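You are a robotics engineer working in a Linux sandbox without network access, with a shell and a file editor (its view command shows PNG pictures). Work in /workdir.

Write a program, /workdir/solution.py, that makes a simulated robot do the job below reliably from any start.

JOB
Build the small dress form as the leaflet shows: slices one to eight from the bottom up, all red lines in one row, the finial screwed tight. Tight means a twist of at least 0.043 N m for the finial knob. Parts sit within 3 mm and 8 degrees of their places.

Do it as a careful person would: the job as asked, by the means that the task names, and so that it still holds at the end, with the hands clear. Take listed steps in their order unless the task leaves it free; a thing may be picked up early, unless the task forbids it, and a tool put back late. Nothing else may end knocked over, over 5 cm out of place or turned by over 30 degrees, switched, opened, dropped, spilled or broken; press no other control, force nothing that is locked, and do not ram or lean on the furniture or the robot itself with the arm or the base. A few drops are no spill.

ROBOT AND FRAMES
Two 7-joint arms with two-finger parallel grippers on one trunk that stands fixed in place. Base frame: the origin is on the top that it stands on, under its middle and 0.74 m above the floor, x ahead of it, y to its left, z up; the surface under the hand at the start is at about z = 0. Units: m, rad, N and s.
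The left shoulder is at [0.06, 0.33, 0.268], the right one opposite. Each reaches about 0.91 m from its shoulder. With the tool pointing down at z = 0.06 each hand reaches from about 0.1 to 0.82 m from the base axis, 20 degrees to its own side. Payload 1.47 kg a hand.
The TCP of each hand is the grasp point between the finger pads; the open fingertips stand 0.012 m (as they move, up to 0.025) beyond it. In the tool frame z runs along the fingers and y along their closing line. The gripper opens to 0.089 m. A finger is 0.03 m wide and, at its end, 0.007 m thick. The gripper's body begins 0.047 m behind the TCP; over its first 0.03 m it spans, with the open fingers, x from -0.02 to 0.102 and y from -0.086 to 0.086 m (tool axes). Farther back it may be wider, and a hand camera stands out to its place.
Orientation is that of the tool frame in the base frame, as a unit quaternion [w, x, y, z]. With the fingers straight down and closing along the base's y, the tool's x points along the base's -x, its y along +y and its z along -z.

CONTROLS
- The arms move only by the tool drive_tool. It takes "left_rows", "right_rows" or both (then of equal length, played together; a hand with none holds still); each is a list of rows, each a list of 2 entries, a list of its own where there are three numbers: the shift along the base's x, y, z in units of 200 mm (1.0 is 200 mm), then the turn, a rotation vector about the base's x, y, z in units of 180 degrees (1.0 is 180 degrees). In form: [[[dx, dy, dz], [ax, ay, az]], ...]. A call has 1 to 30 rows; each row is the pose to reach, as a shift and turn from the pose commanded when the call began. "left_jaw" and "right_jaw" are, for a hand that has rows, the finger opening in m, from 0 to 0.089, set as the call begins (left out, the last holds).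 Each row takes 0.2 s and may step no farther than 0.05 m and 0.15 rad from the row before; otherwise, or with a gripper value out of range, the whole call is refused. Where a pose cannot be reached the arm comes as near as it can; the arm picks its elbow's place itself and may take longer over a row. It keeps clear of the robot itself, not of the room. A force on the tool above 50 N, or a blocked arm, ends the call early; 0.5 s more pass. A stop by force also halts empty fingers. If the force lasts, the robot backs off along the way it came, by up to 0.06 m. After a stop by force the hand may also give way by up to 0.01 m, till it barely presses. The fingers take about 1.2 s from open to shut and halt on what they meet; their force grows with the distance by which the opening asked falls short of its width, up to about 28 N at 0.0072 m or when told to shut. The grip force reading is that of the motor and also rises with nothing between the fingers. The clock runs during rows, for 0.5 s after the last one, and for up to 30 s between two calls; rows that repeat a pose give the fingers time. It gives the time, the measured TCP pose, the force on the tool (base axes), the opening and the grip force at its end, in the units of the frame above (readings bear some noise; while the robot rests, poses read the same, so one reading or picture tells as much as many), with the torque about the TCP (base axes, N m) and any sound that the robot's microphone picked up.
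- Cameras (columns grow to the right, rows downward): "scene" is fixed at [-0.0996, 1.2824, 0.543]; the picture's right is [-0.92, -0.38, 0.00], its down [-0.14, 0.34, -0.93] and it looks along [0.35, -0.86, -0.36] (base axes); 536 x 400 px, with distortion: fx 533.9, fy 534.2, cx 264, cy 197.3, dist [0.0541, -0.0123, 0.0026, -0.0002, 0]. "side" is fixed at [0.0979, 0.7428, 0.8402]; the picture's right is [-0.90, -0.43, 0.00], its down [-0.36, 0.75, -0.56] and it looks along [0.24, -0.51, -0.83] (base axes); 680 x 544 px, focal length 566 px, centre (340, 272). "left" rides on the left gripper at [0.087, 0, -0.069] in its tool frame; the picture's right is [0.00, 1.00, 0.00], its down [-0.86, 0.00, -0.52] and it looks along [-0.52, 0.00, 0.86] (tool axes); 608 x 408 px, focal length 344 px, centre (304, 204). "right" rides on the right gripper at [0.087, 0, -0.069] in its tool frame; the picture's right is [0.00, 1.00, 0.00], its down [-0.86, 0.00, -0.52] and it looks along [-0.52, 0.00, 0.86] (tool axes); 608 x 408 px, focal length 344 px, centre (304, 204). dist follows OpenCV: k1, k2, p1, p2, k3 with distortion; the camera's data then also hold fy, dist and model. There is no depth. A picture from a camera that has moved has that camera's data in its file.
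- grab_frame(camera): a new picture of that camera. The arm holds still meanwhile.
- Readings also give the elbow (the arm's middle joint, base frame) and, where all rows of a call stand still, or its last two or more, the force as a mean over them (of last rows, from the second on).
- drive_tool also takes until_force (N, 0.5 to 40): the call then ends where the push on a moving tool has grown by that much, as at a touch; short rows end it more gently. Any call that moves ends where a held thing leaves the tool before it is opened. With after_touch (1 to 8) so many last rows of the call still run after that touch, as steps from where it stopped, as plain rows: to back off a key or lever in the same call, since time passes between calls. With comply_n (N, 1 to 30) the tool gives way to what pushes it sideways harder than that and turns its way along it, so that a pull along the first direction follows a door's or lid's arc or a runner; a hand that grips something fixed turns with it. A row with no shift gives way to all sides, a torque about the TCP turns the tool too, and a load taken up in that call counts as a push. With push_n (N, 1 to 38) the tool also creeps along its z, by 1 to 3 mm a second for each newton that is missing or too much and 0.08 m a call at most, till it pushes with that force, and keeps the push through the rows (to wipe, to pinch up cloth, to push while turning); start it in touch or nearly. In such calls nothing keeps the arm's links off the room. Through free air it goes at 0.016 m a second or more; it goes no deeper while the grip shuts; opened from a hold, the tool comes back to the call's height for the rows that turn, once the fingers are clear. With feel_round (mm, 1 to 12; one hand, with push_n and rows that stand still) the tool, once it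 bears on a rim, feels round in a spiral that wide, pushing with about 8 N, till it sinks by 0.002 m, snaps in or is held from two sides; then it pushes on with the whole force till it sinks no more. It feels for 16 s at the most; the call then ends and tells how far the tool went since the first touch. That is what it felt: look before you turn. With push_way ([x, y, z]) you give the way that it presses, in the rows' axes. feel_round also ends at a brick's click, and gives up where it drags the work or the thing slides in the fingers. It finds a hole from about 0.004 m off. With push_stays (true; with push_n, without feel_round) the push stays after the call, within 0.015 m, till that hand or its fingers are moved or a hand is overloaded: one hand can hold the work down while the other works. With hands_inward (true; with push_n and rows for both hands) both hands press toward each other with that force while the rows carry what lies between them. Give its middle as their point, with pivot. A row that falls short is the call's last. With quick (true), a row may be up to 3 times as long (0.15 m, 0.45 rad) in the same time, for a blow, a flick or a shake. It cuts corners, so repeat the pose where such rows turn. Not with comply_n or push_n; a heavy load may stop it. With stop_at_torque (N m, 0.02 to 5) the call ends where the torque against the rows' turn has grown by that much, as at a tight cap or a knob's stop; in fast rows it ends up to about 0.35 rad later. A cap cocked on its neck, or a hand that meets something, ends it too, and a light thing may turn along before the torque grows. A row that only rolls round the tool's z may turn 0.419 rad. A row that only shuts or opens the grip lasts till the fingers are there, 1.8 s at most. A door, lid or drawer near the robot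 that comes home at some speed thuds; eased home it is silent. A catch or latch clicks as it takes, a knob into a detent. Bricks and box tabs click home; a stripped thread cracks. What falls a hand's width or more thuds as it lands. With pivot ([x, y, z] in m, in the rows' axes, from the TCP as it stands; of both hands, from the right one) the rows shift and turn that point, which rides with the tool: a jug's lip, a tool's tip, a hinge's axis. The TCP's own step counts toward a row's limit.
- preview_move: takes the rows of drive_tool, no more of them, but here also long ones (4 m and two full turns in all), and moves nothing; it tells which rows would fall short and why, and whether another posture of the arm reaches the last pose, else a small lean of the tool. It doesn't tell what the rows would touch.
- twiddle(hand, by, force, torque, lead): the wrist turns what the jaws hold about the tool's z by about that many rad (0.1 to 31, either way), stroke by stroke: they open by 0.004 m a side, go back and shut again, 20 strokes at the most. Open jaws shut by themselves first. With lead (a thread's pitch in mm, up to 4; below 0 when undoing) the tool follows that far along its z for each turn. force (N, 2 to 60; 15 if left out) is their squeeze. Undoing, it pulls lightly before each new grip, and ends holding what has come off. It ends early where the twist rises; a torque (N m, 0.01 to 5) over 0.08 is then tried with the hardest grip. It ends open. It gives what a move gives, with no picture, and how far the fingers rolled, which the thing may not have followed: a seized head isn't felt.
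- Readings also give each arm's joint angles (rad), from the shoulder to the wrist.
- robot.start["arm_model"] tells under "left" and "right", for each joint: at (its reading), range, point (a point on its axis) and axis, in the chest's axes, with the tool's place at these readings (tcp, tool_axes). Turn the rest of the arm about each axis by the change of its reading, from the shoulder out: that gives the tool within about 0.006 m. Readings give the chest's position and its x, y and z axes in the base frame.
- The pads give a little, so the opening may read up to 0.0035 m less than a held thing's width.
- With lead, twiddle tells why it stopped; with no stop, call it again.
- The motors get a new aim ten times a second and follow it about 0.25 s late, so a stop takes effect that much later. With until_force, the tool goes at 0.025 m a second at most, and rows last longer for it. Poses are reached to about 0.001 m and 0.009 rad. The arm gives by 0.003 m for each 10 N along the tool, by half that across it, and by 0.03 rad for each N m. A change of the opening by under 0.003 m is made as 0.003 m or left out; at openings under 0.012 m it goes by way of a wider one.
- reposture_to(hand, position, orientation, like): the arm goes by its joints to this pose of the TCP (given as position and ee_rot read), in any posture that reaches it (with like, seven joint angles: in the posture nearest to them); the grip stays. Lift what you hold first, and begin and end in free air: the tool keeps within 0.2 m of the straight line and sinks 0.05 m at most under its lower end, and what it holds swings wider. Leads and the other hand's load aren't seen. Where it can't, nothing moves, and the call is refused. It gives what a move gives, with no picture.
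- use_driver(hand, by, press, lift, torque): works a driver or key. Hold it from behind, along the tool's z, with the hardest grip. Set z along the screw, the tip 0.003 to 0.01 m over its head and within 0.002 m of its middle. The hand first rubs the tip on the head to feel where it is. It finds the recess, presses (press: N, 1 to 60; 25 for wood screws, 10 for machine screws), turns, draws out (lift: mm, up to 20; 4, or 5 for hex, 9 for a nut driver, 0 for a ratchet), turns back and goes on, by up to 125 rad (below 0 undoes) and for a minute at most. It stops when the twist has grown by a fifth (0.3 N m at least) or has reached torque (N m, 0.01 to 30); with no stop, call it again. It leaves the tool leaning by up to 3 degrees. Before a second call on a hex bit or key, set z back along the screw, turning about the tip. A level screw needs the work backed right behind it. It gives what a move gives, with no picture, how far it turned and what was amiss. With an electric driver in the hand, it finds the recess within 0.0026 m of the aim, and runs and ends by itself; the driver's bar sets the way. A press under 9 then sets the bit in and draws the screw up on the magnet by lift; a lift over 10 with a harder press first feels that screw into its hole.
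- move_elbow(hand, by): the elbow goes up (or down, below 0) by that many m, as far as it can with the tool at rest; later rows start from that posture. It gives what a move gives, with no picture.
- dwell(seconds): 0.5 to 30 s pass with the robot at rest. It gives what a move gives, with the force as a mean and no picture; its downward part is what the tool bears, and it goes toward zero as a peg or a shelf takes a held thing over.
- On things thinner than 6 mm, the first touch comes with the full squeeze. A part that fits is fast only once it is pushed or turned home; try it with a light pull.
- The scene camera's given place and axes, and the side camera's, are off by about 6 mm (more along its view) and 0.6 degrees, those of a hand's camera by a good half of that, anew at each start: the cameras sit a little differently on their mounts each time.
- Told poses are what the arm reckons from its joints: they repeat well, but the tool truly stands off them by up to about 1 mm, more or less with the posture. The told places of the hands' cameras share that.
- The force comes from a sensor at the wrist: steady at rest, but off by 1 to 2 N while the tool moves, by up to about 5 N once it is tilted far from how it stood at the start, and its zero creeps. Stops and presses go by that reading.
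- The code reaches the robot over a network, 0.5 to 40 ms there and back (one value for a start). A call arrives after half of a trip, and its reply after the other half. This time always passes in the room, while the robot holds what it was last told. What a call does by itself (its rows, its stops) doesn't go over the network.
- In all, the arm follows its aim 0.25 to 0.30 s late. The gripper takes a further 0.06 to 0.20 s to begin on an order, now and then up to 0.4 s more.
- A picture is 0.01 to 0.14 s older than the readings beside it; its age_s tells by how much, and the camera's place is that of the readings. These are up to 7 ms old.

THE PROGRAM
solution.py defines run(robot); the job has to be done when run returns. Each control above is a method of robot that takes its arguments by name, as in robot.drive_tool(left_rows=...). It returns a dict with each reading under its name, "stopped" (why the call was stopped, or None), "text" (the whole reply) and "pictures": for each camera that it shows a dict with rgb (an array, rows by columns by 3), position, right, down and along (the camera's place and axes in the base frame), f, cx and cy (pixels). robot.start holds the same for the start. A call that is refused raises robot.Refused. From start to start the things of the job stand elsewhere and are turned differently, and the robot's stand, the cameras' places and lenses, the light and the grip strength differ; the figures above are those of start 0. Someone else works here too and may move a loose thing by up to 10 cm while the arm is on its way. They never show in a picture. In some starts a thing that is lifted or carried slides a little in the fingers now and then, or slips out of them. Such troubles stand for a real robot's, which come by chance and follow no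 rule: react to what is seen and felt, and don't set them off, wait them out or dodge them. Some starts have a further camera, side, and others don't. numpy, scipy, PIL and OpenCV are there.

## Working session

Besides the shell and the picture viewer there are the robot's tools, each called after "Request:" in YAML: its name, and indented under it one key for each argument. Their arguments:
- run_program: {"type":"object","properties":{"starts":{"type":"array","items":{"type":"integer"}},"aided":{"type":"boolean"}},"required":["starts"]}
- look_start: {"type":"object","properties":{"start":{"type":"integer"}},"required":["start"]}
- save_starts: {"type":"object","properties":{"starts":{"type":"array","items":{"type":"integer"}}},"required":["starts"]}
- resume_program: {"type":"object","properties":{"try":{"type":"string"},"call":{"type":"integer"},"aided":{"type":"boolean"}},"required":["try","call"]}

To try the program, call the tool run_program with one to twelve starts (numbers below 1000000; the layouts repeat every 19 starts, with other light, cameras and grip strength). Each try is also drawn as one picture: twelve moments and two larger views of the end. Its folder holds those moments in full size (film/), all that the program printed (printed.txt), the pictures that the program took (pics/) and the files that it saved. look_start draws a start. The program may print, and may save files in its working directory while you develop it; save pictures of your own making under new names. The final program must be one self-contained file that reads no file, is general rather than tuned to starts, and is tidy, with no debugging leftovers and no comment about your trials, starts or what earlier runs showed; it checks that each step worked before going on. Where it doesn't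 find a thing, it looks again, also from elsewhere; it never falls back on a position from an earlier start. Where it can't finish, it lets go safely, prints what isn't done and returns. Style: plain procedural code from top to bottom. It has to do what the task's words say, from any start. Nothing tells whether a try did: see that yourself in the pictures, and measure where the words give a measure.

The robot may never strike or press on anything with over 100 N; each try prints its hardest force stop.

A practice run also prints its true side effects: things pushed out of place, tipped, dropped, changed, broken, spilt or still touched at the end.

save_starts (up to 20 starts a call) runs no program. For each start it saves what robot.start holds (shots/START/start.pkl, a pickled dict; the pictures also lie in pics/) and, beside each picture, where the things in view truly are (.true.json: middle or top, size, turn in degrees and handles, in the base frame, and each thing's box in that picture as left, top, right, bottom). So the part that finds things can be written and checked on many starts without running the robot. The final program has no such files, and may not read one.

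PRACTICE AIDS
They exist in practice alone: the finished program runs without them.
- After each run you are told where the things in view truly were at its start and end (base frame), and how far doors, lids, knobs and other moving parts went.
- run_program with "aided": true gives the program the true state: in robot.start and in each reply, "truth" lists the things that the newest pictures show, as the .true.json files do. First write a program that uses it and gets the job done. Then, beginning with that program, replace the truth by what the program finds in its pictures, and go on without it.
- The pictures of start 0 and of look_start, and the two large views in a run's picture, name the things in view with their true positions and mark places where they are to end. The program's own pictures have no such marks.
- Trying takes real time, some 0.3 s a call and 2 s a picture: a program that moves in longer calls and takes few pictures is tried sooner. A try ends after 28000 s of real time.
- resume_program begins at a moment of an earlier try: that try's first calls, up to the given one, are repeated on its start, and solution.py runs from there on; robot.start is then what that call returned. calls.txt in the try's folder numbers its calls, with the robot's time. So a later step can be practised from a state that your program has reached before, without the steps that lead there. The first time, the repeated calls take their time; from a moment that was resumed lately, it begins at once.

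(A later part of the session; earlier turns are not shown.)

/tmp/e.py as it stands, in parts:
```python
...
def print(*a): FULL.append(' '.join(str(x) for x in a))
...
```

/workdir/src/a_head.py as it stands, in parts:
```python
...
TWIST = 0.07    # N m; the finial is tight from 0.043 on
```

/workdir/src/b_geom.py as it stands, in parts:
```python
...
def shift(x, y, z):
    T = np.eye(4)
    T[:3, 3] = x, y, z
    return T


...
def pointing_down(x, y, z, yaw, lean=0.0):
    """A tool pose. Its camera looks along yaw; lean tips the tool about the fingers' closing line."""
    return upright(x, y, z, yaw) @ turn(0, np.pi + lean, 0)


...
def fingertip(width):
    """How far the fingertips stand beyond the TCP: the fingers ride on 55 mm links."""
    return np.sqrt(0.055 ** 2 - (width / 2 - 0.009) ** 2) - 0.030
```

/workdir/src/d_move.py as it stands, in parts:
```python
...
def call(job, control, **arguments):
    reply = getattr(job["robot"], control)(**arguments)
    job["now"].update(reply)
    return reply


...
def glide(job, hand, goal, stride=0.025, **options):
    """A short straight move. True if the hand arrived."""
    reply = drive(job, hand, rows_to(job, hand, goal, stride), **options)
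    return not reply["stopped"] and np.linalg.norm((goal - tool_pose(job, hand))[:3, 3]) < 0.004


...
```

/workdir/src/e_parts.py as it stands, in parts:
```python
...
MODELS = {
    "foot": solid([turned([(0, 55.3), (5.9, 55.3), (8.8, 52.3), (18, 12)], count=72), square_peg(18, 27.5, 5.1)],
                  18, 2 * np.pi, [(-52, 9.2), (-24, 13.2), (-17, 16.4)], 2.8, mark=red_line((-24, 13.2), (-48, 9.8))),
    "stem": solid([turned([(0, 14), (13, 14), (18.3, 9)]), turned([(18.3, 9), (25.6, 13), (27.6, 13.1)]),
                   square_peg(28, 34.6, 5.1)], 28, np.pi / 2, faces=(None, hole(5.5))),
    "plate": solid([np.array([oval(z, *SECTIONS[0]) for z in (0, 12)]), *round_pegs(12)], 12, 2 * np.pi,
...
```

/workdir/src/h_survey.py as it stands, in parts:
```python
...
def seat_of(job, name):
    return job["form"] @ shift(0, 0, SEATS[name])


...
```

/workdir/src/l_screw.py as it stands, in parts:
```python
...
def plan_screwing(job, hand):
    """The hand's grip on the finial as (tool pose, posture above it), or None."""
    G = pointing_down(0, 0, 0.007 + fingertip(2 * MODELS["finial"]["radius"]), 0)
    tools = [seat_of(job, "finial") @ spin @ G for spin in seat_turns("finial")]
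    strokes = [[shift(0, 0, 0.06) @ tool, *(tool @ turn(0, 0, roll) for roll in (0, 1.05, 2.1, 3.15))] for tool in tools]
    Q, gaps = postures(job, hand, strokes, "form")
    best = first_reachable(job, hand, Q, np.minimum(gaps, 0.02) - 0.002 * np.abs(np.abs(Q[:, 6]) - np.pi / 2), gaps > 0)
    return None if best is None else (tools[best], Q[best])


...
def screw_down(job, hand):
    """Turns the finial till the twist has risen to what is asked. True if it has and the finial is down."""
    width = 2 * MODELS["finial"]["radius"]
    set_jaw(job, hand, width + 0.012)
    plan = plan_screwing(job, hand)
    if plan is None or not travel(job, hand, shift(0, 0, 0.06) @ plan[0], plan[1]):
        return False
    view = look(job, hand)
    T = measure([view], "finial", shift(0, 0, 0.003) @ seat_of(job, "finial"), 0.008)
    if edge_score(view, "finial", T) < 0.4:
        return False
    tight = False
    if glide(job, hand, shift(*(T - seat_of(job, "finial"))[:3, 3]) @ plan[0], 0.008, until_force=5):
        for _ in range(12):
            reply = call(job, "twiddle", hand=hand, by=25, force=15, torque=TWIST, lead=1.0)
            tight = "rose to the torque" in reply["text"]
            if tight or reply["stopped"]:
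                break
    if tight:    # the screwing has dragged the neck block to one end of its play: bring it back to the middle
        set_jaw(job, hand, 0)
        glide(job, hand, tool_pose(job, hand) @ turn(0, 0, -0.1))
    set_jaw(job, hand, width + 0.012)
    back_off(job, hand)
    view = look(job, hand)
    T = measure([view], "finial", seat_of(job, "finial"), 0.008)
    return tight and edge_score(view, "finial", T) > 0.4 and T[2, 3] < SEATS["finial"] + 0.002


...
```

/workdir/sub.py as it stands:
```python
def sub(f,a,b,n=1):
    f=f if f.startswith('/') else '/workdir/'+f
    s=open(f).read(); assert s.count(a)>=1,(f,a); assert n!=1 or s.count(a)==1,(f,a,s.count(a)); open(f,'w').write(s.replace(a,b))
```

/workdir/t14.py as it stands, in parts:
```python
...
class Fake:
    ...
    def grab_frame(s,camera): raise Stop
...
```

View /workdir/v/a.png

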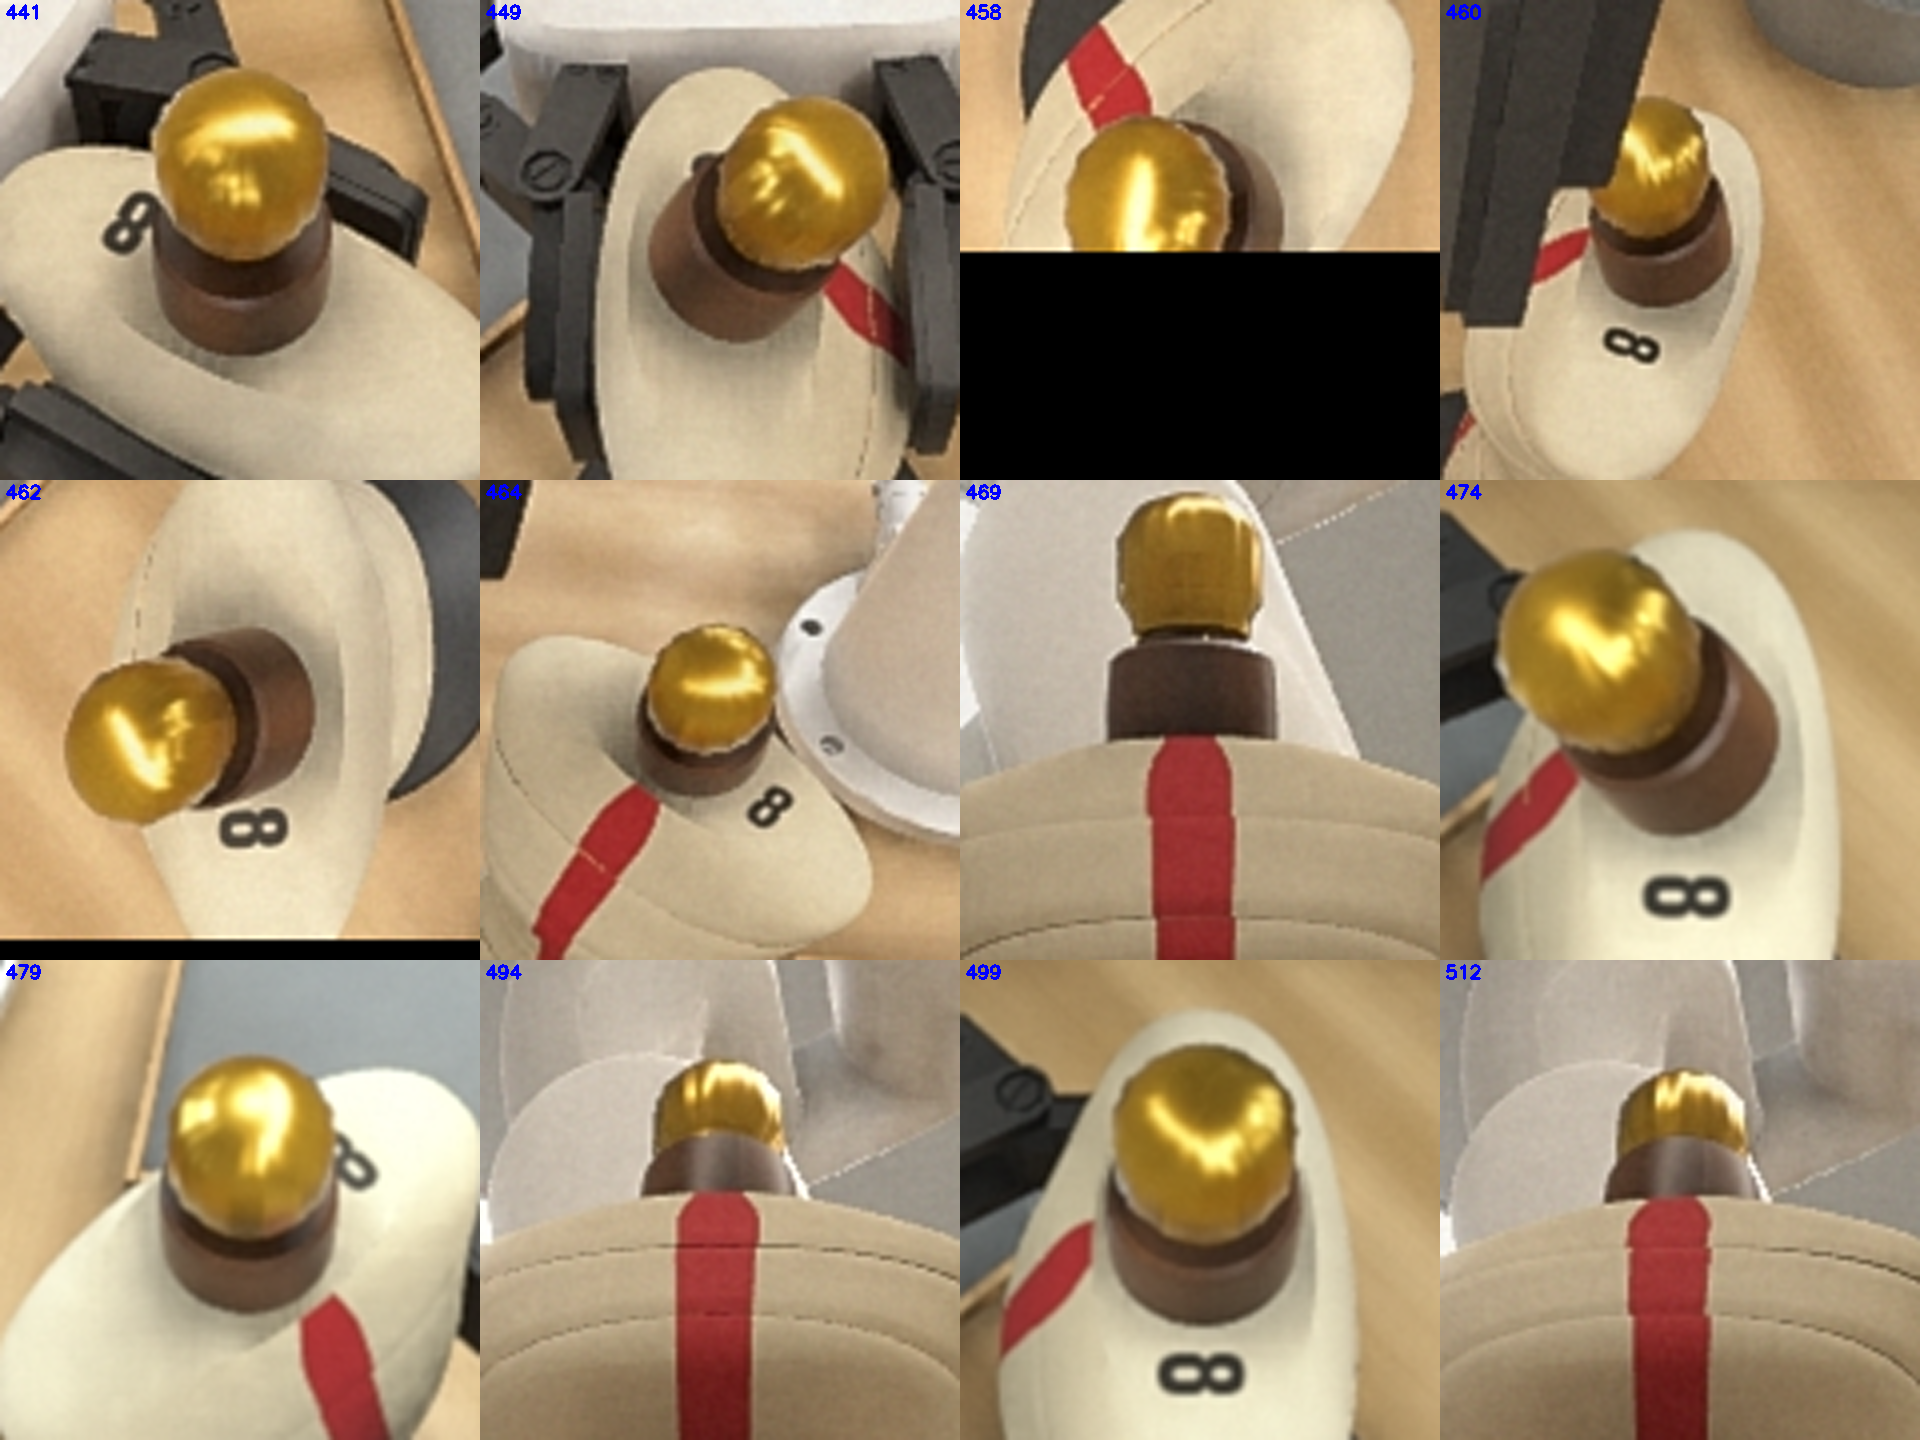

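```bash
cd /workdir; sed -n '436,452p' runs/029_start101/calls.txt; grep -h -A8 "steady .* -> True" runs/02[4-9]_start*/full.txt | grep twiddle | cut -c1-200 | sed 's/^ *! [0-9]* //' | awk '{$1="";print}' | sort | uniq -c | sort -rn | head -50; grep -n "def back_off" -A8 src/*.py
cat > solution.py <<'E'
import numpy as np
def run(robot):
    def st(r):
        print('t%.0f'%r['time'],r['right_position'],r['right_ee_rot'],r['right_wrist_force'],r['right_moment'],r['right_grip_width'],'| L',r['left_position'],r['left_wrist_force'],[l for l in r['text'].split('\n') if l.startswith(('fingers','strokes','stopped'))])
    st(robot.start)
    for k in range(4):
        r=robot.twiddle(hand='right',by=25,force=15,torque=0.07,lead=1.0); st(r)
        if k==0: print(r['text'])
E
```

```text
436 575.1 s drive_tool
437 577.2 s drive_tool
438 578.0 s drive_tool
439 580.4 s reposture_to
440 582.2 s reposture_to
441 582.2 s grab_frame
442 584.9 s drive_tool
443 645.2 s twiddle
444 704.6 s twiddle
445 769.6 s twiddle
446 816.0 s twiddle
447 817.1 s drive_tool
448 818.7 s drive_tool
449 818.7 s grab_frame
450 820.4 s reposture_to
451 824.8 s reposture_to
452 826.1 s reposture_to
     13  twiddle fingers rolled: 15.708|strokes: 6
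      8  twiddle fingers rolled: 21.118|strokes: 7
      8  twiddle fingers rolled: 19.897|strokes: 7
      5  twiddle fingers rolled: 2.443|strokes: 3|stopped: the twist at the wrist rose to the torque asked for
      5  twiddle fingers rolled: 15.882|strokes: 6
      4  twiddle fingers rolled: 20.944|strokes: 7
      4  twiddle fingers rolled: 0.82|strokes: 2|stopped: the twist at the wrist rose to the torque asked for
      3  twiddle fingers rolled: 7.33|strokes: 7
      3  twiddle fingers rolled: 2.426|strokes: 3|stopped: the twist at the wrist rose to the torque asked for
      3  twiddle fingers rolled: 2.409|strokes: 3|stopped: the twist at the wrist rose to the torque asked for
      3  twiddle fingers rolled: 15.533|strokes: 6
      2  twiddle fingers rolled: 6.632|strokes: 8
      2  twiddle fingers rolled: 20.071|strokes: 7
      2  twiddle fingers rolled: 16.057|strokes: 6
      2  twiddle fingers rolled: 1.606|strokes: 3|stopped: the twist at the wrist rose to the torque asked for
      1  twiddle head pan, tilt: [0.065, 1.096]|fingers rolled: 20.071|strokes: 7
      1  twiddle head pan, tilt: [0.065, 1.096]|fingers rolled: 2.443|strokes: 3|stopped: the twist at the wrist rose to the torque asked for
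      1  twiddle head pan, tilt: [0.065, 1.096]|fingers rolled: 15.708|strokes: 6
      1  twiddle fingers rolled: 9.425|strokes: 4|stopped: the grip shut on nothing
      1  twiddle fingers rolled: 8.378|strokes: 8
      1  twiddle fingers rolled: 8.203|strokes: 8
      1  twiddle fingers rolled: 7.767|strokes: 4|stopped: the twist at the wrist rose to the torque asked for
      1  twiddle fingers rolled: 6.545|strokes: 4|stopped: the twist at the wrist rose to the torque asked for
      1  twiddle fingers rolled: 6.283|strokes: 8
      1  twiddle fingers rolled: 5.411|strokes: 2|stopped: the grip shut on nothing
      1  twiddle fingers rolled: 4.189|strokes: 4|stopped: the grip shut on nothing
      1  twiddle fingers rolled: 3.334|strokes: 4|stopped: the twist at the wrist rose to the torque asked for
      1  twiddle fingers rolled: 20.246|strokes: 7
      1  twiddle fingers rolled: 2.461|strokes: 3|stopped: the twist at the wrist rose to the torque asked for
      1  twiddle fingers rolled: 2.269|strokes: 4|stopped: the twist at the wrist rose to the torque asked for
      1  twiddle fingers rolled: 19.74|strokes: 7
      1  twiddle fingers rolled: 19.722|strokes: 7
      1  twiddle fingers rolled: 19.199|strokes: 7
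      1  twiddle fingers rolled: 17.925|strokes: 8|stopped: the twist at the wrist rose to the torque asked for
      1  twiddle fingers rolled: 16.232|strokes: 6
      1  twiddle fingers rolled: 1.641|strokes: 3|stopped: the twist at the wrist rose to the torque asked for
      1  twiddle fingers rolled: 1.623|strokes: 3|stopped: the twist at the wrist rose to the torque asked for
      1  twiddle fingers rolled: 1.588|strokes: 3|stopped: the twist at the wrist rose to the torque asked for
      1  twiddle fingers rolled: 1.553|strokes: 3|stopped: the twist at the wrist rose to the torque asked for
      1  twiddle fingers rolled: 1.204|strokes: 3|stopped: the twist at the wrist rose to the torque asked for
      1  twiddle fingers rolled: 0.0|strokes: 0|stopped: the grip shut on nothing
src/j_grasp.py:139:def back_off(job, hand, distance=0.06):
src/j_grasp.py-140-    return glide(job, hand, tool_pose(job, hand) @ shift(0, 0, -distance), 0.015)
src/j_grasp.py-141-
src/j_grasp.py-142-
src/j_grasp.py-143-def holding(job, hand, width):
src/j_grasp.py-144-    return abs(jaw_of(job, hand) - width) < 0.003
src/j_grasp.py-145-
src/j_grasp.py-146-
src/j_grasp.py-147-def is_loaded(job, hand):
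```

Request:
resume_program:
  try: "029_start101"
  call: 442
  aided: true

```text
start 101: the program ran to its end; ended at 841 s after 4 calls; force stops 0; side effects: form slice6 is still touched; form slice7 is still touched; picture: runs/030_start101/film.png
truly, at the start (base frame, m): dress form foot middle [0.227, 0.156, 0.015], turned 47.0 degrees; turned stem middle [0.221, -0.003, 0.024], turned -90.0 degrees; oval plate middle [0.222, 0.323, 0.016], turned -90.0 degrees; thigh slice middle [0.309, -0.003, 0.019], turned -86.0 degrees; hip slice middle [0.395, 0.447, 0.019], turned -97.0 degrees; high hip slice middle [0.392, -0.142, 0.019], turned 31.0 degrees; waist slice middle [0.305, 0.311, 0.019], turned 124.0 degrees; midriff slice middle [0.287, -0.147, 0.019], turned 63.0 degrees; bust slice middle [0.095, 0.442, 0.013], turned 151.0 degrees; chest slice middle [0.392, -0.021, 0.019], turned -76.0 degrees; shoulder slice middle [0.306, 0.447, 0.019], turned -82.0 degrees; neck block middle [0.415, 0.353, 0.018], turned 163.0 degrees; finial knob middle [0.416, -0.219, 0.011], turned 180.0 degrees; dress form leaflet middle [0.571, 0.134, 0.133], turned -87.0 degrees; stem tray middle [0.307, -0.065, 0.005], turned -90.0 degrees; slice tray middle [0.307, 0.385, 0.005], turned -90.0 degrees
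truly, at the end (base frame, m): dress form foot middle [0.227, 0.156, 0.015], turned 47.0 degrees; turned stem middle [0.227, 0.156, 0.036], turned -42.0 degrees; oval plate middle [0.226, 0.157, 0.056], turned 48.0 degrees; thigh slice middle [0.225, 0.158, 0.071], turned 48.0 degrees; hip slice middle [0.225, 0.158, 0.089], turned 48.0 degrees; high hip slice middle [0.225, 0.158, 0.107], turned 48.0 degrees; waist slice middle [0.227, 0.157, 0.125], turned 48.0 degrees; midriff slice middle [0.229, 0.155, 0.143], turned 48.0 degrees; bust slice middle [0.23, 0.153, 0.161], turned 48.0 degrees; chest slice middle [0.23, 0.153, 0.179], turned 48.0 degrees; shoulder slice middle [0.227, 0.155, 0.197], turned 47.0 degrees; neck block middle [0.227, 0.155, 0.214], turned 47.0 degrees; finial knob middle [0.227, 0.155, 0.23], turned 57.0 degrees; stem tray middle [0.307, -0.065, 0.005], turned -90.0 degrees; slice tray middle [0.307, 0.385, 0.005], turned -90.0 degrees; dress form leaflet middle [0.571, 0.134, 0.133], turned -87.0 degrees
t585 [0.2272, 0.1557, 0.2559] [-0.002, 0.113, 0.994, 0.003] [-0.2, 0.0, -0.2] [-0.01, -0.02, 0.0] 0.0337 | L [0.235, 0.1586, 0.1665] [-0.9, 0.3, 5.9] []
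t645 [0.2272, 0.1554, 0.2564] [0.006, 0.121, 0.993, -0.004] [-0.2, -0.1, -0.4] [0.02, -0.03, 0.0] 0.0326 | L [0.235, 0.1586, 0.1664] [-0.7, 0.4, 5.5] ['fingers rolled: 7.33', 'strokes: 7']
time: 645.2
left_position: [0.235, 0.1586, 0.1664]
left_ee_rot: [0.283, 0.648, 0.283, -0.648]
left_wrist_force: [-0.7, 0.4, 5.5]
left_mean force: [-0.67, 0.34, 5.5]
left_moment: [0.14, -0.12, 0.18]
left_grip_width: 0.0544
left_gripper_force: 27.0
left_joint angles: [-0.312, 0.305, 0.241, 2.491, 0.761, 1.785, 0.293]
left_elbow: [0.194, 0.36, 0.5318]
right_position: [0.2272, 0.1554, 0.2564]
right_ee_rot: [0.006, 0.121, 0.993, -0.004]
right_wrist_force: [-0.2, -0.1, -0.4]
right_mean force: [-0.19, -0.2, -0.45]
right_moment: [0.02, -0.03, 0.0]
right_grip_width: 0.0326
right_gripper_force: 0.0
right_joint angles: [0.888, 0.141, 0.38, 1.799, -0.07, 1.216, -1.609]
right_elbow: [0.101, -0.2479, 0.551]
chest position: [-0.0001, -0.0001, 0.2681]
chest axes: [[1.0, 0.0, 0.0], [0.0, 1.0, 0.0], [0.0, 0.0, 1.0]]
fingers rolled: 7.33
strokes: 7
t710 [0.2275, 0.1555, 0.2563] [0.002, 0.039, 0.999, -0.004] [-0.1, 0.2, -0.7] [-0.03, -0.01, 0.0] 0.0326 | L [0.235, 0.1586, 0.1664] [-0.5, 0.1, 5.2] ['fingers rolled: 6.632', 'strokes: 8']
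t774 [0.2274, 0.1561, 0.2566] [-0.002, 0.045, 0.999, -0.011] [0.1, 0.4, -0.6] [-0.06, 0.02, 0.0] 0.0323 | L [0.235, 0.1586, 0.1664] [-0.9, 0.0, 5.3] ['fingers rolled: 6.283', 'strokes: 8']
t841 [0.2269, 0.1505, 0.2626] [-0.007, 0.048, 0.999, -0.022] [0.0, 0.3, -0.5] [-0.03, 0.01, 0.0] 0.0323 | L [0.2349, 0.1586, 0.1665] [-0.9, 0.0, 2.8] ['fingers rolled: 8.378', 'strokes: 8']
```

```bash
cd /workdir; for f in runs/02[4-9]_start*/full.txt; do if grep -q twiddle $f; then echo $f $(grep "plan_steadying" $f | sed 's/.*-> //' | tr '\n' ' ') $(grep twiddle $f | sed 's/.*rolled: //; s/|strokes: /\//; s/|stopped: the twist.*/T/; s/|stopped: the grip.*/NOTHING/' | tr '\n' ' '); fi; done | sed 's/runs.//; s/.full.txt//' | cut -c1-230
cat > solution.py <<'E'
import numpy as np
def run(robot):
    def st(r):
        print('t%.0f'%r['time'],r['right_position'],r['right_ee_rot'],r['right_wrist_force'],r['right_moment'],r['right_grip_width'],'| L',r['left_wrist_force'],[l for l in r['text'].split('\n') if l.startswith(('fingers','strokes','stopped'))])
        p=robot.grab_frame(camera='right')
        print('      ',[(t['name'][:6],t['centre'],t['yaw']) for t in p['truth'] if t['name'] in('neck block','finial knob','shoulder slice')])
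    st(robot.start)
    for k in range(14):
        r=robot.twiddle(hand='right',by=1.0,force=15,torque=0.07,lead=1.0); st(r)
        if r['stopped']: break
E
```

```text
024_start67 (right,[0.006 -0.005 0.166 y180 t90],0.0547,.) 20.071/7 15.708/6 2.426/3T
024_start70 (left,[-0.006 -0.005 0.166 y-0 t90],0.0547,.) 19.897/7 15.708/6 2.443/3T
024_start76 (right,[-0.006 -0.005 0.166 y-0 t90],0.0547,.) (left,[0.006 -0.005 0.166 y180 t90],0.0547,.) 21.118/7 15.708/6 0.0/0NOTHING 1.641/3T
024_start77 (right,[0.006 -0.005 0.166 y180 t90],0.0547,.) 19.897/7 15.708/6 2.409/3T
024_start79 (right,[-0.000 -0.006 0.150 y90 t90],0.0730,.) 21.118/7 16.057/6 0.82/2T
024_start82 (left,[0.006 -0.005 0.166 y180 t90],0.0547,.) 7.33/7 8.378/8 6.632/8 6.283/8 8.203/8 2.269/4T
024_start83 (left,[-0.000 -0.006 0.151 y90 t79],0.0730,.) 20.944/7 15.708/6 1.606/3T
024_start85 (right,[0.006 -0.005 0.166 y180 t90],0.0547,.) 21.118/7 15.882/6 1.204/3T
024_start86 (right,[-0.000 0.006 0.151 y-90 t79],0.0730,.) 20.071/7 15.708/6 2.443/3T
028_start71 (right,[-0.000 -0.006 0.151 y90 t101],0.0730,.) 19.74/7 15.882/6 2.426/3T
028_start87 (left,[-0.006 -0.005 0.166 y-0 t90],0.0547,.) 19.897/7 17.925/8T
028_start88 (right,[-0.000 0.006 0.151 y-90 t101],0.0730,.) 20.944/7 15.708/6 1.623/3T
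028_start89 (left,[-0.006 -0.005 0.166 y-0 t90],0.0547,.) 19.897/7 15.708/6 2.443/3T
028_start90 (right,[-0.000 -0.006 0.151 y90 t101],0.0730,.) 20.944/7 15.708/6 1.588/3T
028_start91 (right,[-0.000 -0.006 0.151 y90 t101],0.0730,.) 21.118/7 15.882/6 0.82/2T
028_start92 (right,[0.006 -0.005 0.166 y180 t90],0.0547,.) 21.118/7 16.232/6 0.82/2T
028_start93 (right,[-0.006 -0.005 0.166 y-0 t90],0.0547,.) (left,[0.006 -0.005 0.166 y180 t90],0.0547,.) 21.118/7 9.425/4NOTHING 6.545/4T
028_start96 (right,[0.006 -0.005 0.166 y180 t90],0.0547,.) 19.897/7 15.708/6 2.409/3T
028_start97 (left,[0.006 -0.005 0.166 y180 t90],0.0547,.) 20.246/7 15.533/6 2.426/3T
029_start100 (right,[0.006 -0.005 0.166 y180 t90],0.0547,.) 20.071/7 15.533/6 2.443/3T
029_start101 (left,[0.006 -0.005 0.166 y180 t90],0.0547,.) (right,[-0.000 -0.006 0.151 y90 t101],0.0730,.) (right,[-0.000 -0.006 0.150 y90 t90],0.0730,.) 7.33/7 7.33/7 6.632/8 4.189/4NOTHING 5.411/2NOTHING 7.767/4T
029_start102 (left,[-0.000 -0.006 0.151 y90 t101],0.0730,.) 20.944/7 15.882/6 1.553/3T
029_start103 (left,[-0.006 -0.005 0.166 y-0 t90],0.0547,.) 19.897/7 15.882/6 2.461/3T
029_start89 (left,[-0.006 -0.005 0.166 y-0 t90],0.0547,.) 19.897/7 15.708/6 2.443/3T
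029_start94 (right,[-0.000 0.006 0.151 y-90 t101],0.0730,.) 19.722/7 15.708/6 2.443/3T
029_start95 (right,[-0.006 -0.005 0.166 y-0 t90],0.0547,.) 21.118/7 15.708/6 1.606/3T
029_start96 (right,[0.006 -0.005 0.166 y180 t90],0.0547,.) 19.897/7 15.708/6 2.409/3T
029_start98 (right,[-0.000 -0.006 0.151 y90 t101],0.0730,.) 21.118/7 16.057/6 0.82/2T
029_start99 (left,[-0.006 -0.005 0.166 y-0 t90],0.0547,.) 19.199/7 15.533/6 3.334/4T
```

Request:
resume_program:
  try: "029_start101"
  call: 445
  aided: true

```text
start 101: the program ran to its end; ended at 917 s after 23 calls; force stops 0; side effects: form slice6 is still touched; form slice7 is still touched; form finial is still touched; picture: runs/031_start101/film.png
truly, at the start (base frame, m): dress form foot middle [0.227, 0.156, 0.015], turned 47.0 degrees; turned stem middle [0.221, -0.003, 0.024], turned -90.0 degrees; oval plate middle [0.222, 0.323, 0.016], turned -90.0 degrees; thigh slice middle [0.309, -0.003, 0.019], turned -86.0 degrees; hip slice middle [0.395, 0.447, 0.019], turned -97.0 degrees; high hip slice middle [0.392, -0.142, 0.019], turned 31.0 degrees; waist slice middle [0.305, 0.311, 0.019], turned 124.0 degrees; midriff slice middle [0.287, -0.147, 0.019], turned 63.0 degrees; bust slice middle [0.095, 0.442, 0.013], turned 151.0 degrees; chest slice middle [0.392, -0.021, 0.019], turned -76.0 degrees; shoulder slice middle [0.306, 0.447, 0.019], turned -82.0 degrees; neck block middle [0.415, 0.353, 0.018], turned 163.0 degrees; finial knob middle [0.416, -0.219, 0.011], turned 180.0 degrees; dress form leaflet middle [0.571, 0.134, 0.133], turned -87.0 degrees; stem tray middle [0.307, -0.065, 0.005], turned -90.0 degrees; slice tray middle [0.307, 0.385, 0.005], turned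 -90.0 degrees
truly, at the end (base frame, m): dress form foot middle [0.227, 0.156, 0.015], turned 47.0 degrees; turned stem middle [0.227, 0.156, 0.036], turned -42.0 degrees; oval plate middle [0.226, 0.157, 0.056], turned 48.0 degrees; thigh slice middle [0.225, 0.158, 0.071], turned 48.0 degrees; hip slice middle [0.225, 0.158, 0.089], turned 48.0 degrees; high hip slice middle [0.225, 0.158, 0.107], turned 48.0 degrees; waist slice middle [0.227, 0.157, 0.125], turned 48.0 degrees; midriff slice middle [0.228, 0.155, 0.143], turned 48.0 degrees; bust slice middle [0.23, 0.153, 0.161], turned 49.0 degrees; chest slice middle [0.23, 0.153, 0.179], turned 48.0 degrees; shoulder slice middle [0.228, 0.155, 0.197], turned 47.0 degrees; neck block middle [0.227, 0.156, 0.214], turned 46.0 degrees; finial knob middle [0.227, 0.156, 0.23], turned -101.0 degrees; stem tray middle [0.307, -0.065, 0.005], turned -90.0 degrees; slice tray middle [0.307, 0.385, 0.005], turned -90.0 degrees; dress form leaflet middle [0.571, 0.134, 0.133], turned -87.0 degrees
0.155, 0.197], 47.0), ('neck b', [0.227, 0.156, 0.214], 42.0), ('finial', [0.227, 0.156, 0.231], -71.0)]
t822 [0.2281, 0.1556, 0.2577] [-0.005, 0.013, 1.0, 0.003] [-0.1, 0.3, -0.4] [-0.04, -0.01, 0.01] 0.0323 | L [-0.9, -0.1, 3.1] ['fingers rolled: 0.995', 'strokes: 1']
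       [('should', [0.227, 0.155, 0.197], 47.0), ('neck b', [0.227, 0.156, 0.214], 42.0), ('finial', [0.227, 0.156, 0.231], -126.0)]
t836 [0.2281, 0.1552, 0.2578] [-0.005, 0.077, 0.997, 0.004] [-0.1, 0.2, -0.5] [-0.02, -0.02, 0.0] 0.0323 | L [-0.9, 0.0, 2.9] ['fingers rolled: 0.995', 'strokes: 1']
       [('should', [0.227, 0.155, 0.197], 46.0), ('neck b', [0.227, 0.156, 0.214], 42.0), ('finial', [0.227, 0.156, 0.23], 178.0)]
t848 [0.2273, 0.156, 0.2581] [-0.006, 0.053, 0.999, 0.004] [0.0, 0.2, -0.3] [-0.03, 0.01, 0.0] 0.0326 | L [-1.0, -0.3, 2.7] ['fingers rolled: 0.995', 'strokes: 1']
       [('should', [0.227, 0.155, 0.197], 47.0), ('neck b', [0.227, 0.156, 0.214], 42.0), ('finial', [0.227, 0.156, 0.23], 122.0)]
t862 [0.227, 0.1551, 0.258] [-0.005, 0.021, 1.0, 0.004] [0.4, 0.2, -0.2] [-0.02, 0.07, -0.01] 0.0323 | L [-0.8, -0.2, 2.7] ['fingers rolled: 0.995', 'strokes: 1']
       [('should', [0.227, 0.155, 0.197], 47.0), ('neck b', [0.226, 0.155, 0.214], 42.0), ('finial', [0.227, 0.155, 0.23], 67.0)]
t875 [0.2269, 0.1553, 0.258] [-0.003, 0.083, 0.997, 0.003] [0.0, 0.2, -0.6] [-0.02, 0.0, 0.0] 0.0323 | L [-0.7, -0.3, 2.8] ['fingers rolled: 0.995', 'strokes: 1']
       [('should', [0.227, 0.155, 0.197], 47.0), ('neck b', [0.226, 0.155, 0.214], 42.0), ('finial', [0.227, 0.155, 0.23], 12.0)]
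t888 [0.2274, 0.155, 0.2578] [-0.003, 0.059, 0.998, 0.004] [-0.2, 0.2, -0.4] [-0.02, -0.02, 0.0] 0.0326 | L [-0.7, -0.4, 2.9] ['fingers rolled: 0.995', 'strokes: 1']
       [('should', [0.227, 0.155, 0.197], 47.0), ('neck b', [0.227, 0.155, 0.214], 42.0), ('finial', [0.227, 0.155, 0.23], -43.0)]
t901 [0.2274, 0.1549, 0.2579] [-0.003, 0.037, 0.999, 0.004] [0.2, 0.4, -0.5] [-0.05, 0.04, 0.0] 0.0323 | L [-0.8, 0.0, 2.6] ['fingers rolled: 0.995', 'strokes: 1']
       [('should', [0.227, 0.155, 0.197], 46.0), ('neck b', [0.226, 0.155, 0.214], 42.0), ('finial', [0.227, 0.155, 0.23], -99.0)]
t917 [0.2289, 0.1525, 0.2651] [-0.001, -0.391, 0.92, 0.009] [0.0, 0.2, 0.3] [-0.04, 0.0, 0.0] 0.0 | L [-0.8, 0.3, 2.3] ['fingers rolled: 0.0', 'strokes: 0', 'stopped: the grip shut on nothing']
       [('should', [0.228, 0.155, 0.197], 47.0), ('neck b', [0.227, 0.156, 0.214], 46.0), ('finial', [0.227, 0.156, 0.23], -101.0)]
```

```bash
cd /workdir; python3 - <<'E'
from sub import sub
sub('src/l_screw.py','''    G = pointing_down(0, 0, 0.007 + fingertip(2 * MODELS["finial"]["radius"]), 0)''','''    G = pointing_down(0, 0, 0.004 + fingertip(2 * MODELS["finial"]["radius"]), 0)''')
sub('src/l_screw.py','''    tight = False
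    if glide(job, hand, shift(*(T - seat_of(job, "finial"))[:3, 3]) @ plan[0], 0.008, until_force=5):
        for _ in range(12):
            reply = call(job, "twiddle", hand=hand, by=25, force=15, torque=TWIST, lead=1.0)
            tight = "rose to the torque" in reply["text"]
            if tight or reply["stopped"]:
                break
''','''    tight, grip = False, shift(*(T - seat_of(job, "finial"))[:2, 3], 0) @ plan[0]
    for _ in range(14):    # the fingers creep up the round knob, so they are set anew for each turn
        if not glide(job, hand, grip, 0.008, until_force=5):
            break
        reply = call(job, "twiddle", hand=hand, by=2 * np.pi, force=15, torque=TWIST, lead=1.0)
        tight = "rose to the torque" in reply["text"]
        if tight or reply["stopped"]:
            break
''')
E
cat src/i_setup.py src/k_build.py; grep -n "SEATS =" -B3 -A3 src/e_parts.py; ls ex*.py; grep -l tighten ex*.py
```

```text
# ---------------------------------------------------------------- getting ready

def new_job(robot):
    """All that is known about the robot and the work. The room is taken as tight till it has been seen."""
    job = {"robot": robot, "now": dict(robot.start), "chance": np.random.default_rng(0),
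           "arm": {hand: build_arm(robot.start, hand) for hand in HANDS},
           "shut": dict.fromkeys(HANDS, False), "form": None, "top": "foot",
           "sightings": [], "tried grips": [], "tried ways": []}
    arm, pictures = job["arm"]["right"], robot.start["pictures"]
    reached = np.min(ball_centres(arm, joints(job, "right"))[0, :, 1] - arm["balls"][:, 3])
    job["room"] = {"leaflet": 0.42, "middle": min(0.225, reached + WALL - 0.01)}
    job["told mount"] = {hand: inverse(tool_pose(job, hand)) @ told_camera(pictures[hand]) for hand in HANDS}
    job["mount"] = dict(job["told mount"])
    job["lens"] = {hand: make_view(pictures[hand], None, None, 0) for hand in HANDS}
    return job


def leaflet_edge(job, views):
    """How far ahead the leaflet begins: where, behind the foot, the yellow of the wood gives way to paper."""
    room = job["room"]
    points = np.moveaxis(np.mgrid[room["leaflet"] - 0.05:0.62:0.005, -0.08:0.081:0.01, :1], 0, -1)[:, :, 0]
    points[..., 1] += room["middle"]
    yellow = []
    for view in views:
        places = project(view, points)
        seen = in_sight(view, places.reshape(-1, 2)).reshape(places.shape[:2])
        yellow.append(np.ma.array(np.log(pixels(view["rgb"], places) + 8) @ [1, 0, -1], mask=~seen))
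    profile = np.ma.median(np.ma.hstack(yellow), axis=1).filled(0.0)
    drop = np.convolve(profile, [-0.25] * 4 + [0.25] * 4, "valid")
    return points[4 + drop.argmax(), 0, 0] - 0.012 if drop.max() > 0.15 else room["leaflet"]


def calibrate(job, hand):
    """Views the foot from all round to learn how the hand's camera truly sits. False if the foot didn't stay."""
    x, y, _ = job["form"][:3, 3]
    vantages = [(0.9, 0.08), (1.7, 0.2), (2.5, 0.07), (3.0, 0.1), (-2.5, 0.2), (-1.7, 0.08), (-0.9, 0.16), (0, 0.1)]
    tools = np.array([pointing_down(x, y, 0.01, yaw, lean) @ shift(0, 0, -back)
                      for yaw, back in vantages for lean in (0, 0.35, -0.3)])
    Q, gaps = postures(job, hand, tools[:, None], "table")
    chosen = np.argmax(gaps.reshape(-1, 3) > 0.012, axis=1) + 3 * np.arange(len(vantages))
    views = []
    for k in chosen[np.argsort(-Q[chosen, 6] * np.sign(joints(job, hand)[6]))]:
        if gaps[k] > 0.012 and travel(job, hand, tools[k], Q[k]):
            views.append(look(job, hand))
            if edge_score(views[-1], "foot", measure(views[-1:], "foot", job["form"], 0.025, 0.02)) < 0.35:
                return False
    if len(views) < 4:
        return False
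    T, mount = refine(views, "foot", job["form"], [0.01, 0.01, 0.0005, 0.002, 0.002, 0.1],
                      (25, 10, 9, 9, 7, 6, 5, 4, 3, 2, 2), [0.005] * 3 + [0.01] * 3)
    views = [{**view, "mount": mount} for view in views]
    if min(edge_score(view, "foot", T) for view in views) < 0.45:
        return False
    job["mount"][hand], job["form"] = mount, upright(T[0, 3], T[1, 3], 0, yaw_of(T))
    job["room"]["leaflet"] = leaflet_edge(job, views)
    return True


def get_ready(job):
    """Finds the foot, calibrates both hand cameras on it and surveys the parts. True if building can begin."""
    for hand in HANDS:
        set_jaw(job, hand, 0.02)
    if not find_form(job):
        return False
    x, y, _ = job["form"][:3, 3]
    job["room"] = {"leaflet": max(job["room"]["leaflet"] - 0.01, x + 0.12), "middle": y}
    for hand in HANDS:
        for attempt in range(5):
            park(job, other_hand(hand))
            if calibrate(job, hand):
                break
            if attempt == 4 or not find_form(job):
                return False
    survey(job)
    return True


# ---------------------------------------------------------------- setting a part on the form

def pose_in_hand(view, name, held):
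    """The held part's pose in the tool's frame as this view shows it, or None if it isn't there."""
    T = search(view, name, view["tool"] @ held, 0.005, np.radians([0, -4, 4, -8, 8, -12, 12]) if name in LINED else [0])
    T, _ = refine([view], name, T, [0.003, 0.003, 0.002, 0.03, 0.03, 0.1 if name in LINED else 1e-5])
    return inverse(view["tool"]) @ T if edge_score(view, name, T) > 0.4 else None


def askew(job, name, T):
    """How far a part's red line is turned from the foot's."""
    return wrap(yaw_of(T) - yaw_of(job["form"])) if name in LINED else 0.0


def aim_on_top(job, view, name):
    """The pose at which the part is to go on, measured from the form's top; None if the top isn't there."""
    top = job["top"]
    T = measure([view], top, seat_of(job, top), 0.01)
    if edge_score(view, top, T) < 0.36:
        return None
    off = (T - seat_of(job, top))[:2, 3]
    if np.linalg.norm(off) > 0.004:
        job["form"] = shift(*off, 0) @ job["form"]
    return upright(*T[:2, 3], SEATS[name], yaw_of(job["form"]) + askew(job, top, T))


def press_home(job, hand, name, seat, held, feel):
    """Lowers the held part onto the pegs, and if it may, feels round for them. True if it went home."""
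    goal = seat @ inverse(held)
    if name == "finial":
        return lower(job, hand, goal, 5) < 0.0063
    if name == "neck block":    # nothing shows how its square socket is turned, so it is tried in small steps
        for roll in np.arange(0.0, 1.6, 0.075):
            goal = seat @ turn(0, 0, -roll) @ inverse(held)
            if roll:
                glide(job, hand, shift(0, 0, 0.003) @ tool_pose(job, hand))
                glide(job, hand, shift(0, 0, 0.0105) @ goal, 0.001)
            if lower(job, hand, goal, 5) < 0.002 or jaw_of(job, hand) < 0.004:
                return True
        return False
    if lower(job, hand, goal, 7) > 0.0025 and feel and jaw_of(job, hand) > 0.004:
        drive(job, hand, [(np.zeros(3), np.zeros(3))] * 3, push_n=8, feel_round=3)
    return (tool_pose(job, hand) - goal)[2, 3] < 0.0025


def square_up(job, hand, name, held):
    """Brings the seated part, within the joints' play, to the form's axis and red line, so that errors don't add up."""
    glide(job, hand, shift(0, 0, 0.0018) @ tool_pose(job, hand))    # takes the pressure off
    if MODELS[name]["period"]:
        held = pose_in_hand(look(job, hand), name, held)
    if held is not None:
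        T = tool_pose(job, hand) @ held
        off = (job["form"] - T)[:2, 3]
        off = unit(off) * np.clip(np.linalg.norm(off) - 0.0003, 0, 0.002)
        back = np.clip(-askew(job, name, T), -0.2, 0.2)
        if np.linalg.norm(off) > 0.0003 or abs(back) > 0.02:
            glide(job, hand, shift(*off, 0) @ T @ turn(0, 0, back) @ inverse(held), 0.0005)


def set_on(job, hand, name, held, width):
    """Brings the held part to the form and seats it. True if it went home; the hand then still holds it."""
    for attempt in range(4):
        spins = seat_turns(name)
        strokes = [seat_stroke(name, seat_of(job, name) @ spin, held) for spin in spins]
        Q, gaps = postures(job, hand, strokes, "form")
        best = np.argmax(np.minimum(gaps, 0.02) - 0.001 * np.abs(Q - joints(job, hand)).max(1))
        if gaps[best] < -0.003 or not travel(job, hand, strokes[best][0], Q[best]) or not holding(job, hand, width):
            return False
        view = look(job, hand)
        held = pose_in_hand(view, name, held)
        if held is None:
            return False
        seat = aim_on_top(job, covered_by(view, name, view["tool"] @ held), name)
        if seat is None:
            back_off(job, hand, 0.04)
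            if not find_form(job):
                return False
            park(job, other_hand(hand))
            continue
        seat = seat @ spins[best]
        for height, stride in ((0.024, 0.015), (0.013, 0.006)):
            if holding(job, hand, width):
                glide(job, hand, shift(0, 0, height) @ seat @ inverse(held), stride)
        again = pose_in_hand(look(job, hand), name, held)
        if again is not None and np.abs(apply(again - held, MODELS[name]["vertices"])[:, :2]).max() > 0.0012:
            held = again
        for _ in range(2):
            hover = shift(0, 0, 0.013) @ seat @ inverse(held)
            if np.linalg.norm((hover - tool_pose(job, hand))[:2, 3]) > 0.0004:
                glide(job, hand, hover, 0.003)
        if holding(job, hand, width) and press_home(job, hand, name, seat, held, attempt > 0):
            if holding(job, hand, width) and name != "finial":
                square_up(job, hand, name, held)
            return holding(job, hand, width)
        back_off(job, hand, 0.04)
        if not holding(job, hand, width):
            return False
    return False


def sits_right(job, name, T):
    x, y, z = (T - seat_of(job, name))[:3, 3]
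    return np.hypot(x, y) < 0.005 and abs(askew(job, name, T)) < 0.14 and tilt_of(T) < 0.1 \
        and -0.005 < z < (0.007 if name == "finial" else 0.0035)


def is_seated(job, view, name):
    """Whether the view shows the part on its seat."""
    T = measure([view], name, seat_of(job, name), 0.006)
    return edge_score(view, name, T) > 0.36 and sits_right(job, name, T)


def move_part(job, name, hand, grip, to_seat):
    """Takes a part to its seat, or else to a free spot where it stands better. Gives where it was last known to be."""
    T = whereabouts(job)[name][0]
    upturned = name in LINED and is_tumbled(name, T)
    places = [] if to_seat else free_spots(job, other_hand(hand) if upturned else hand, name)
    park(job, other_hand(hand))
    held = grasp(job, hand, name, T, *grip)
    if held is None:
        return T
    back_off(job, hand)
    if upturned:
        hand, held = hand_over(job, hand, name, held)
    if to_seat and holding(job, hand, grip[1]) and set_on(job, hand, name, held, grip[1]):
        let_go(job, hand)
        if is_seated(job, look(job, hand), name):
            job["top"] = name
    elif is_loaded(job, hand):
        T = put_down(job, hand, name, held, T, places)
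        if T is not None and tilt_of(T) < 0.01:
            remember(job, name, T, look(job, hand))
    unload(job, hand)
    last = tool_pose(job, hand) @ held
    if job["shut"][hand]:    # the part has slipped out; the fingers must not open between its pegs
        back_off(job, hand, 0.03)
        set_jaw(job, hand, 0.02)
    return last


def make_room(job, name, tool, width):
    """Sets aside a neighbour that keeps the fingers from a part. True if there was one to take."""
    for other in in_the_way(job, name, tool, width):
        hand, grip, _ = plan_grip(job, other)
        if hand is not None:
            move_part(job, other, hand, grip, False)
            return True
    return False


def add_part(job, name):
    """Finds a part and sets it on the form, trying again where something goes wrong. True if it is on."""
    last = None
    for _ in range(14):
        if name not in whereabouts(job) and not find_part(job, name, last):
            return False
        last = whereabouts(job)[name][0]
        if sits_right(job, name, last):
            job["top"] = name
        else:
            hand, grip, to_seat = plan_grip(job, name)
            if hand is None or make_room(job, name, last @ grip[0], grip[1]):
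                forget(job, name)
            else:
                last = move_part(job, name, hand, grip, to_seat)
        if job["top"] == name:
            forget(job, name)
            return True
    return False
151-    "finial": solid([turned([(0, 8.9), (4, 9.7), (8, 10.5), (12, 10.9), (15, 10.5), (18, 9.1), (20, 5.2), (21, 2)])],
152-                    21, 0, holes=turned([(0, 3.0)], count=16), faces=(None, hole(3.0))),
153-    "torso": solid([slice_body(k) + [0, 0, 57.5 + 18 * k] for k in range(2, 8)], 202, 2 * np.pi)}
154:SEATS = dict(zip(ORDER, np.cumsum([0] + [MODELS[name]["rise"] for name in ORDER])))
ex10.py
ex11.py
ex12.py
ex13.py
ex14.py
ex15.py
ex6.py
ex7.py
ex8.py
ex9.py
ex11.py
```

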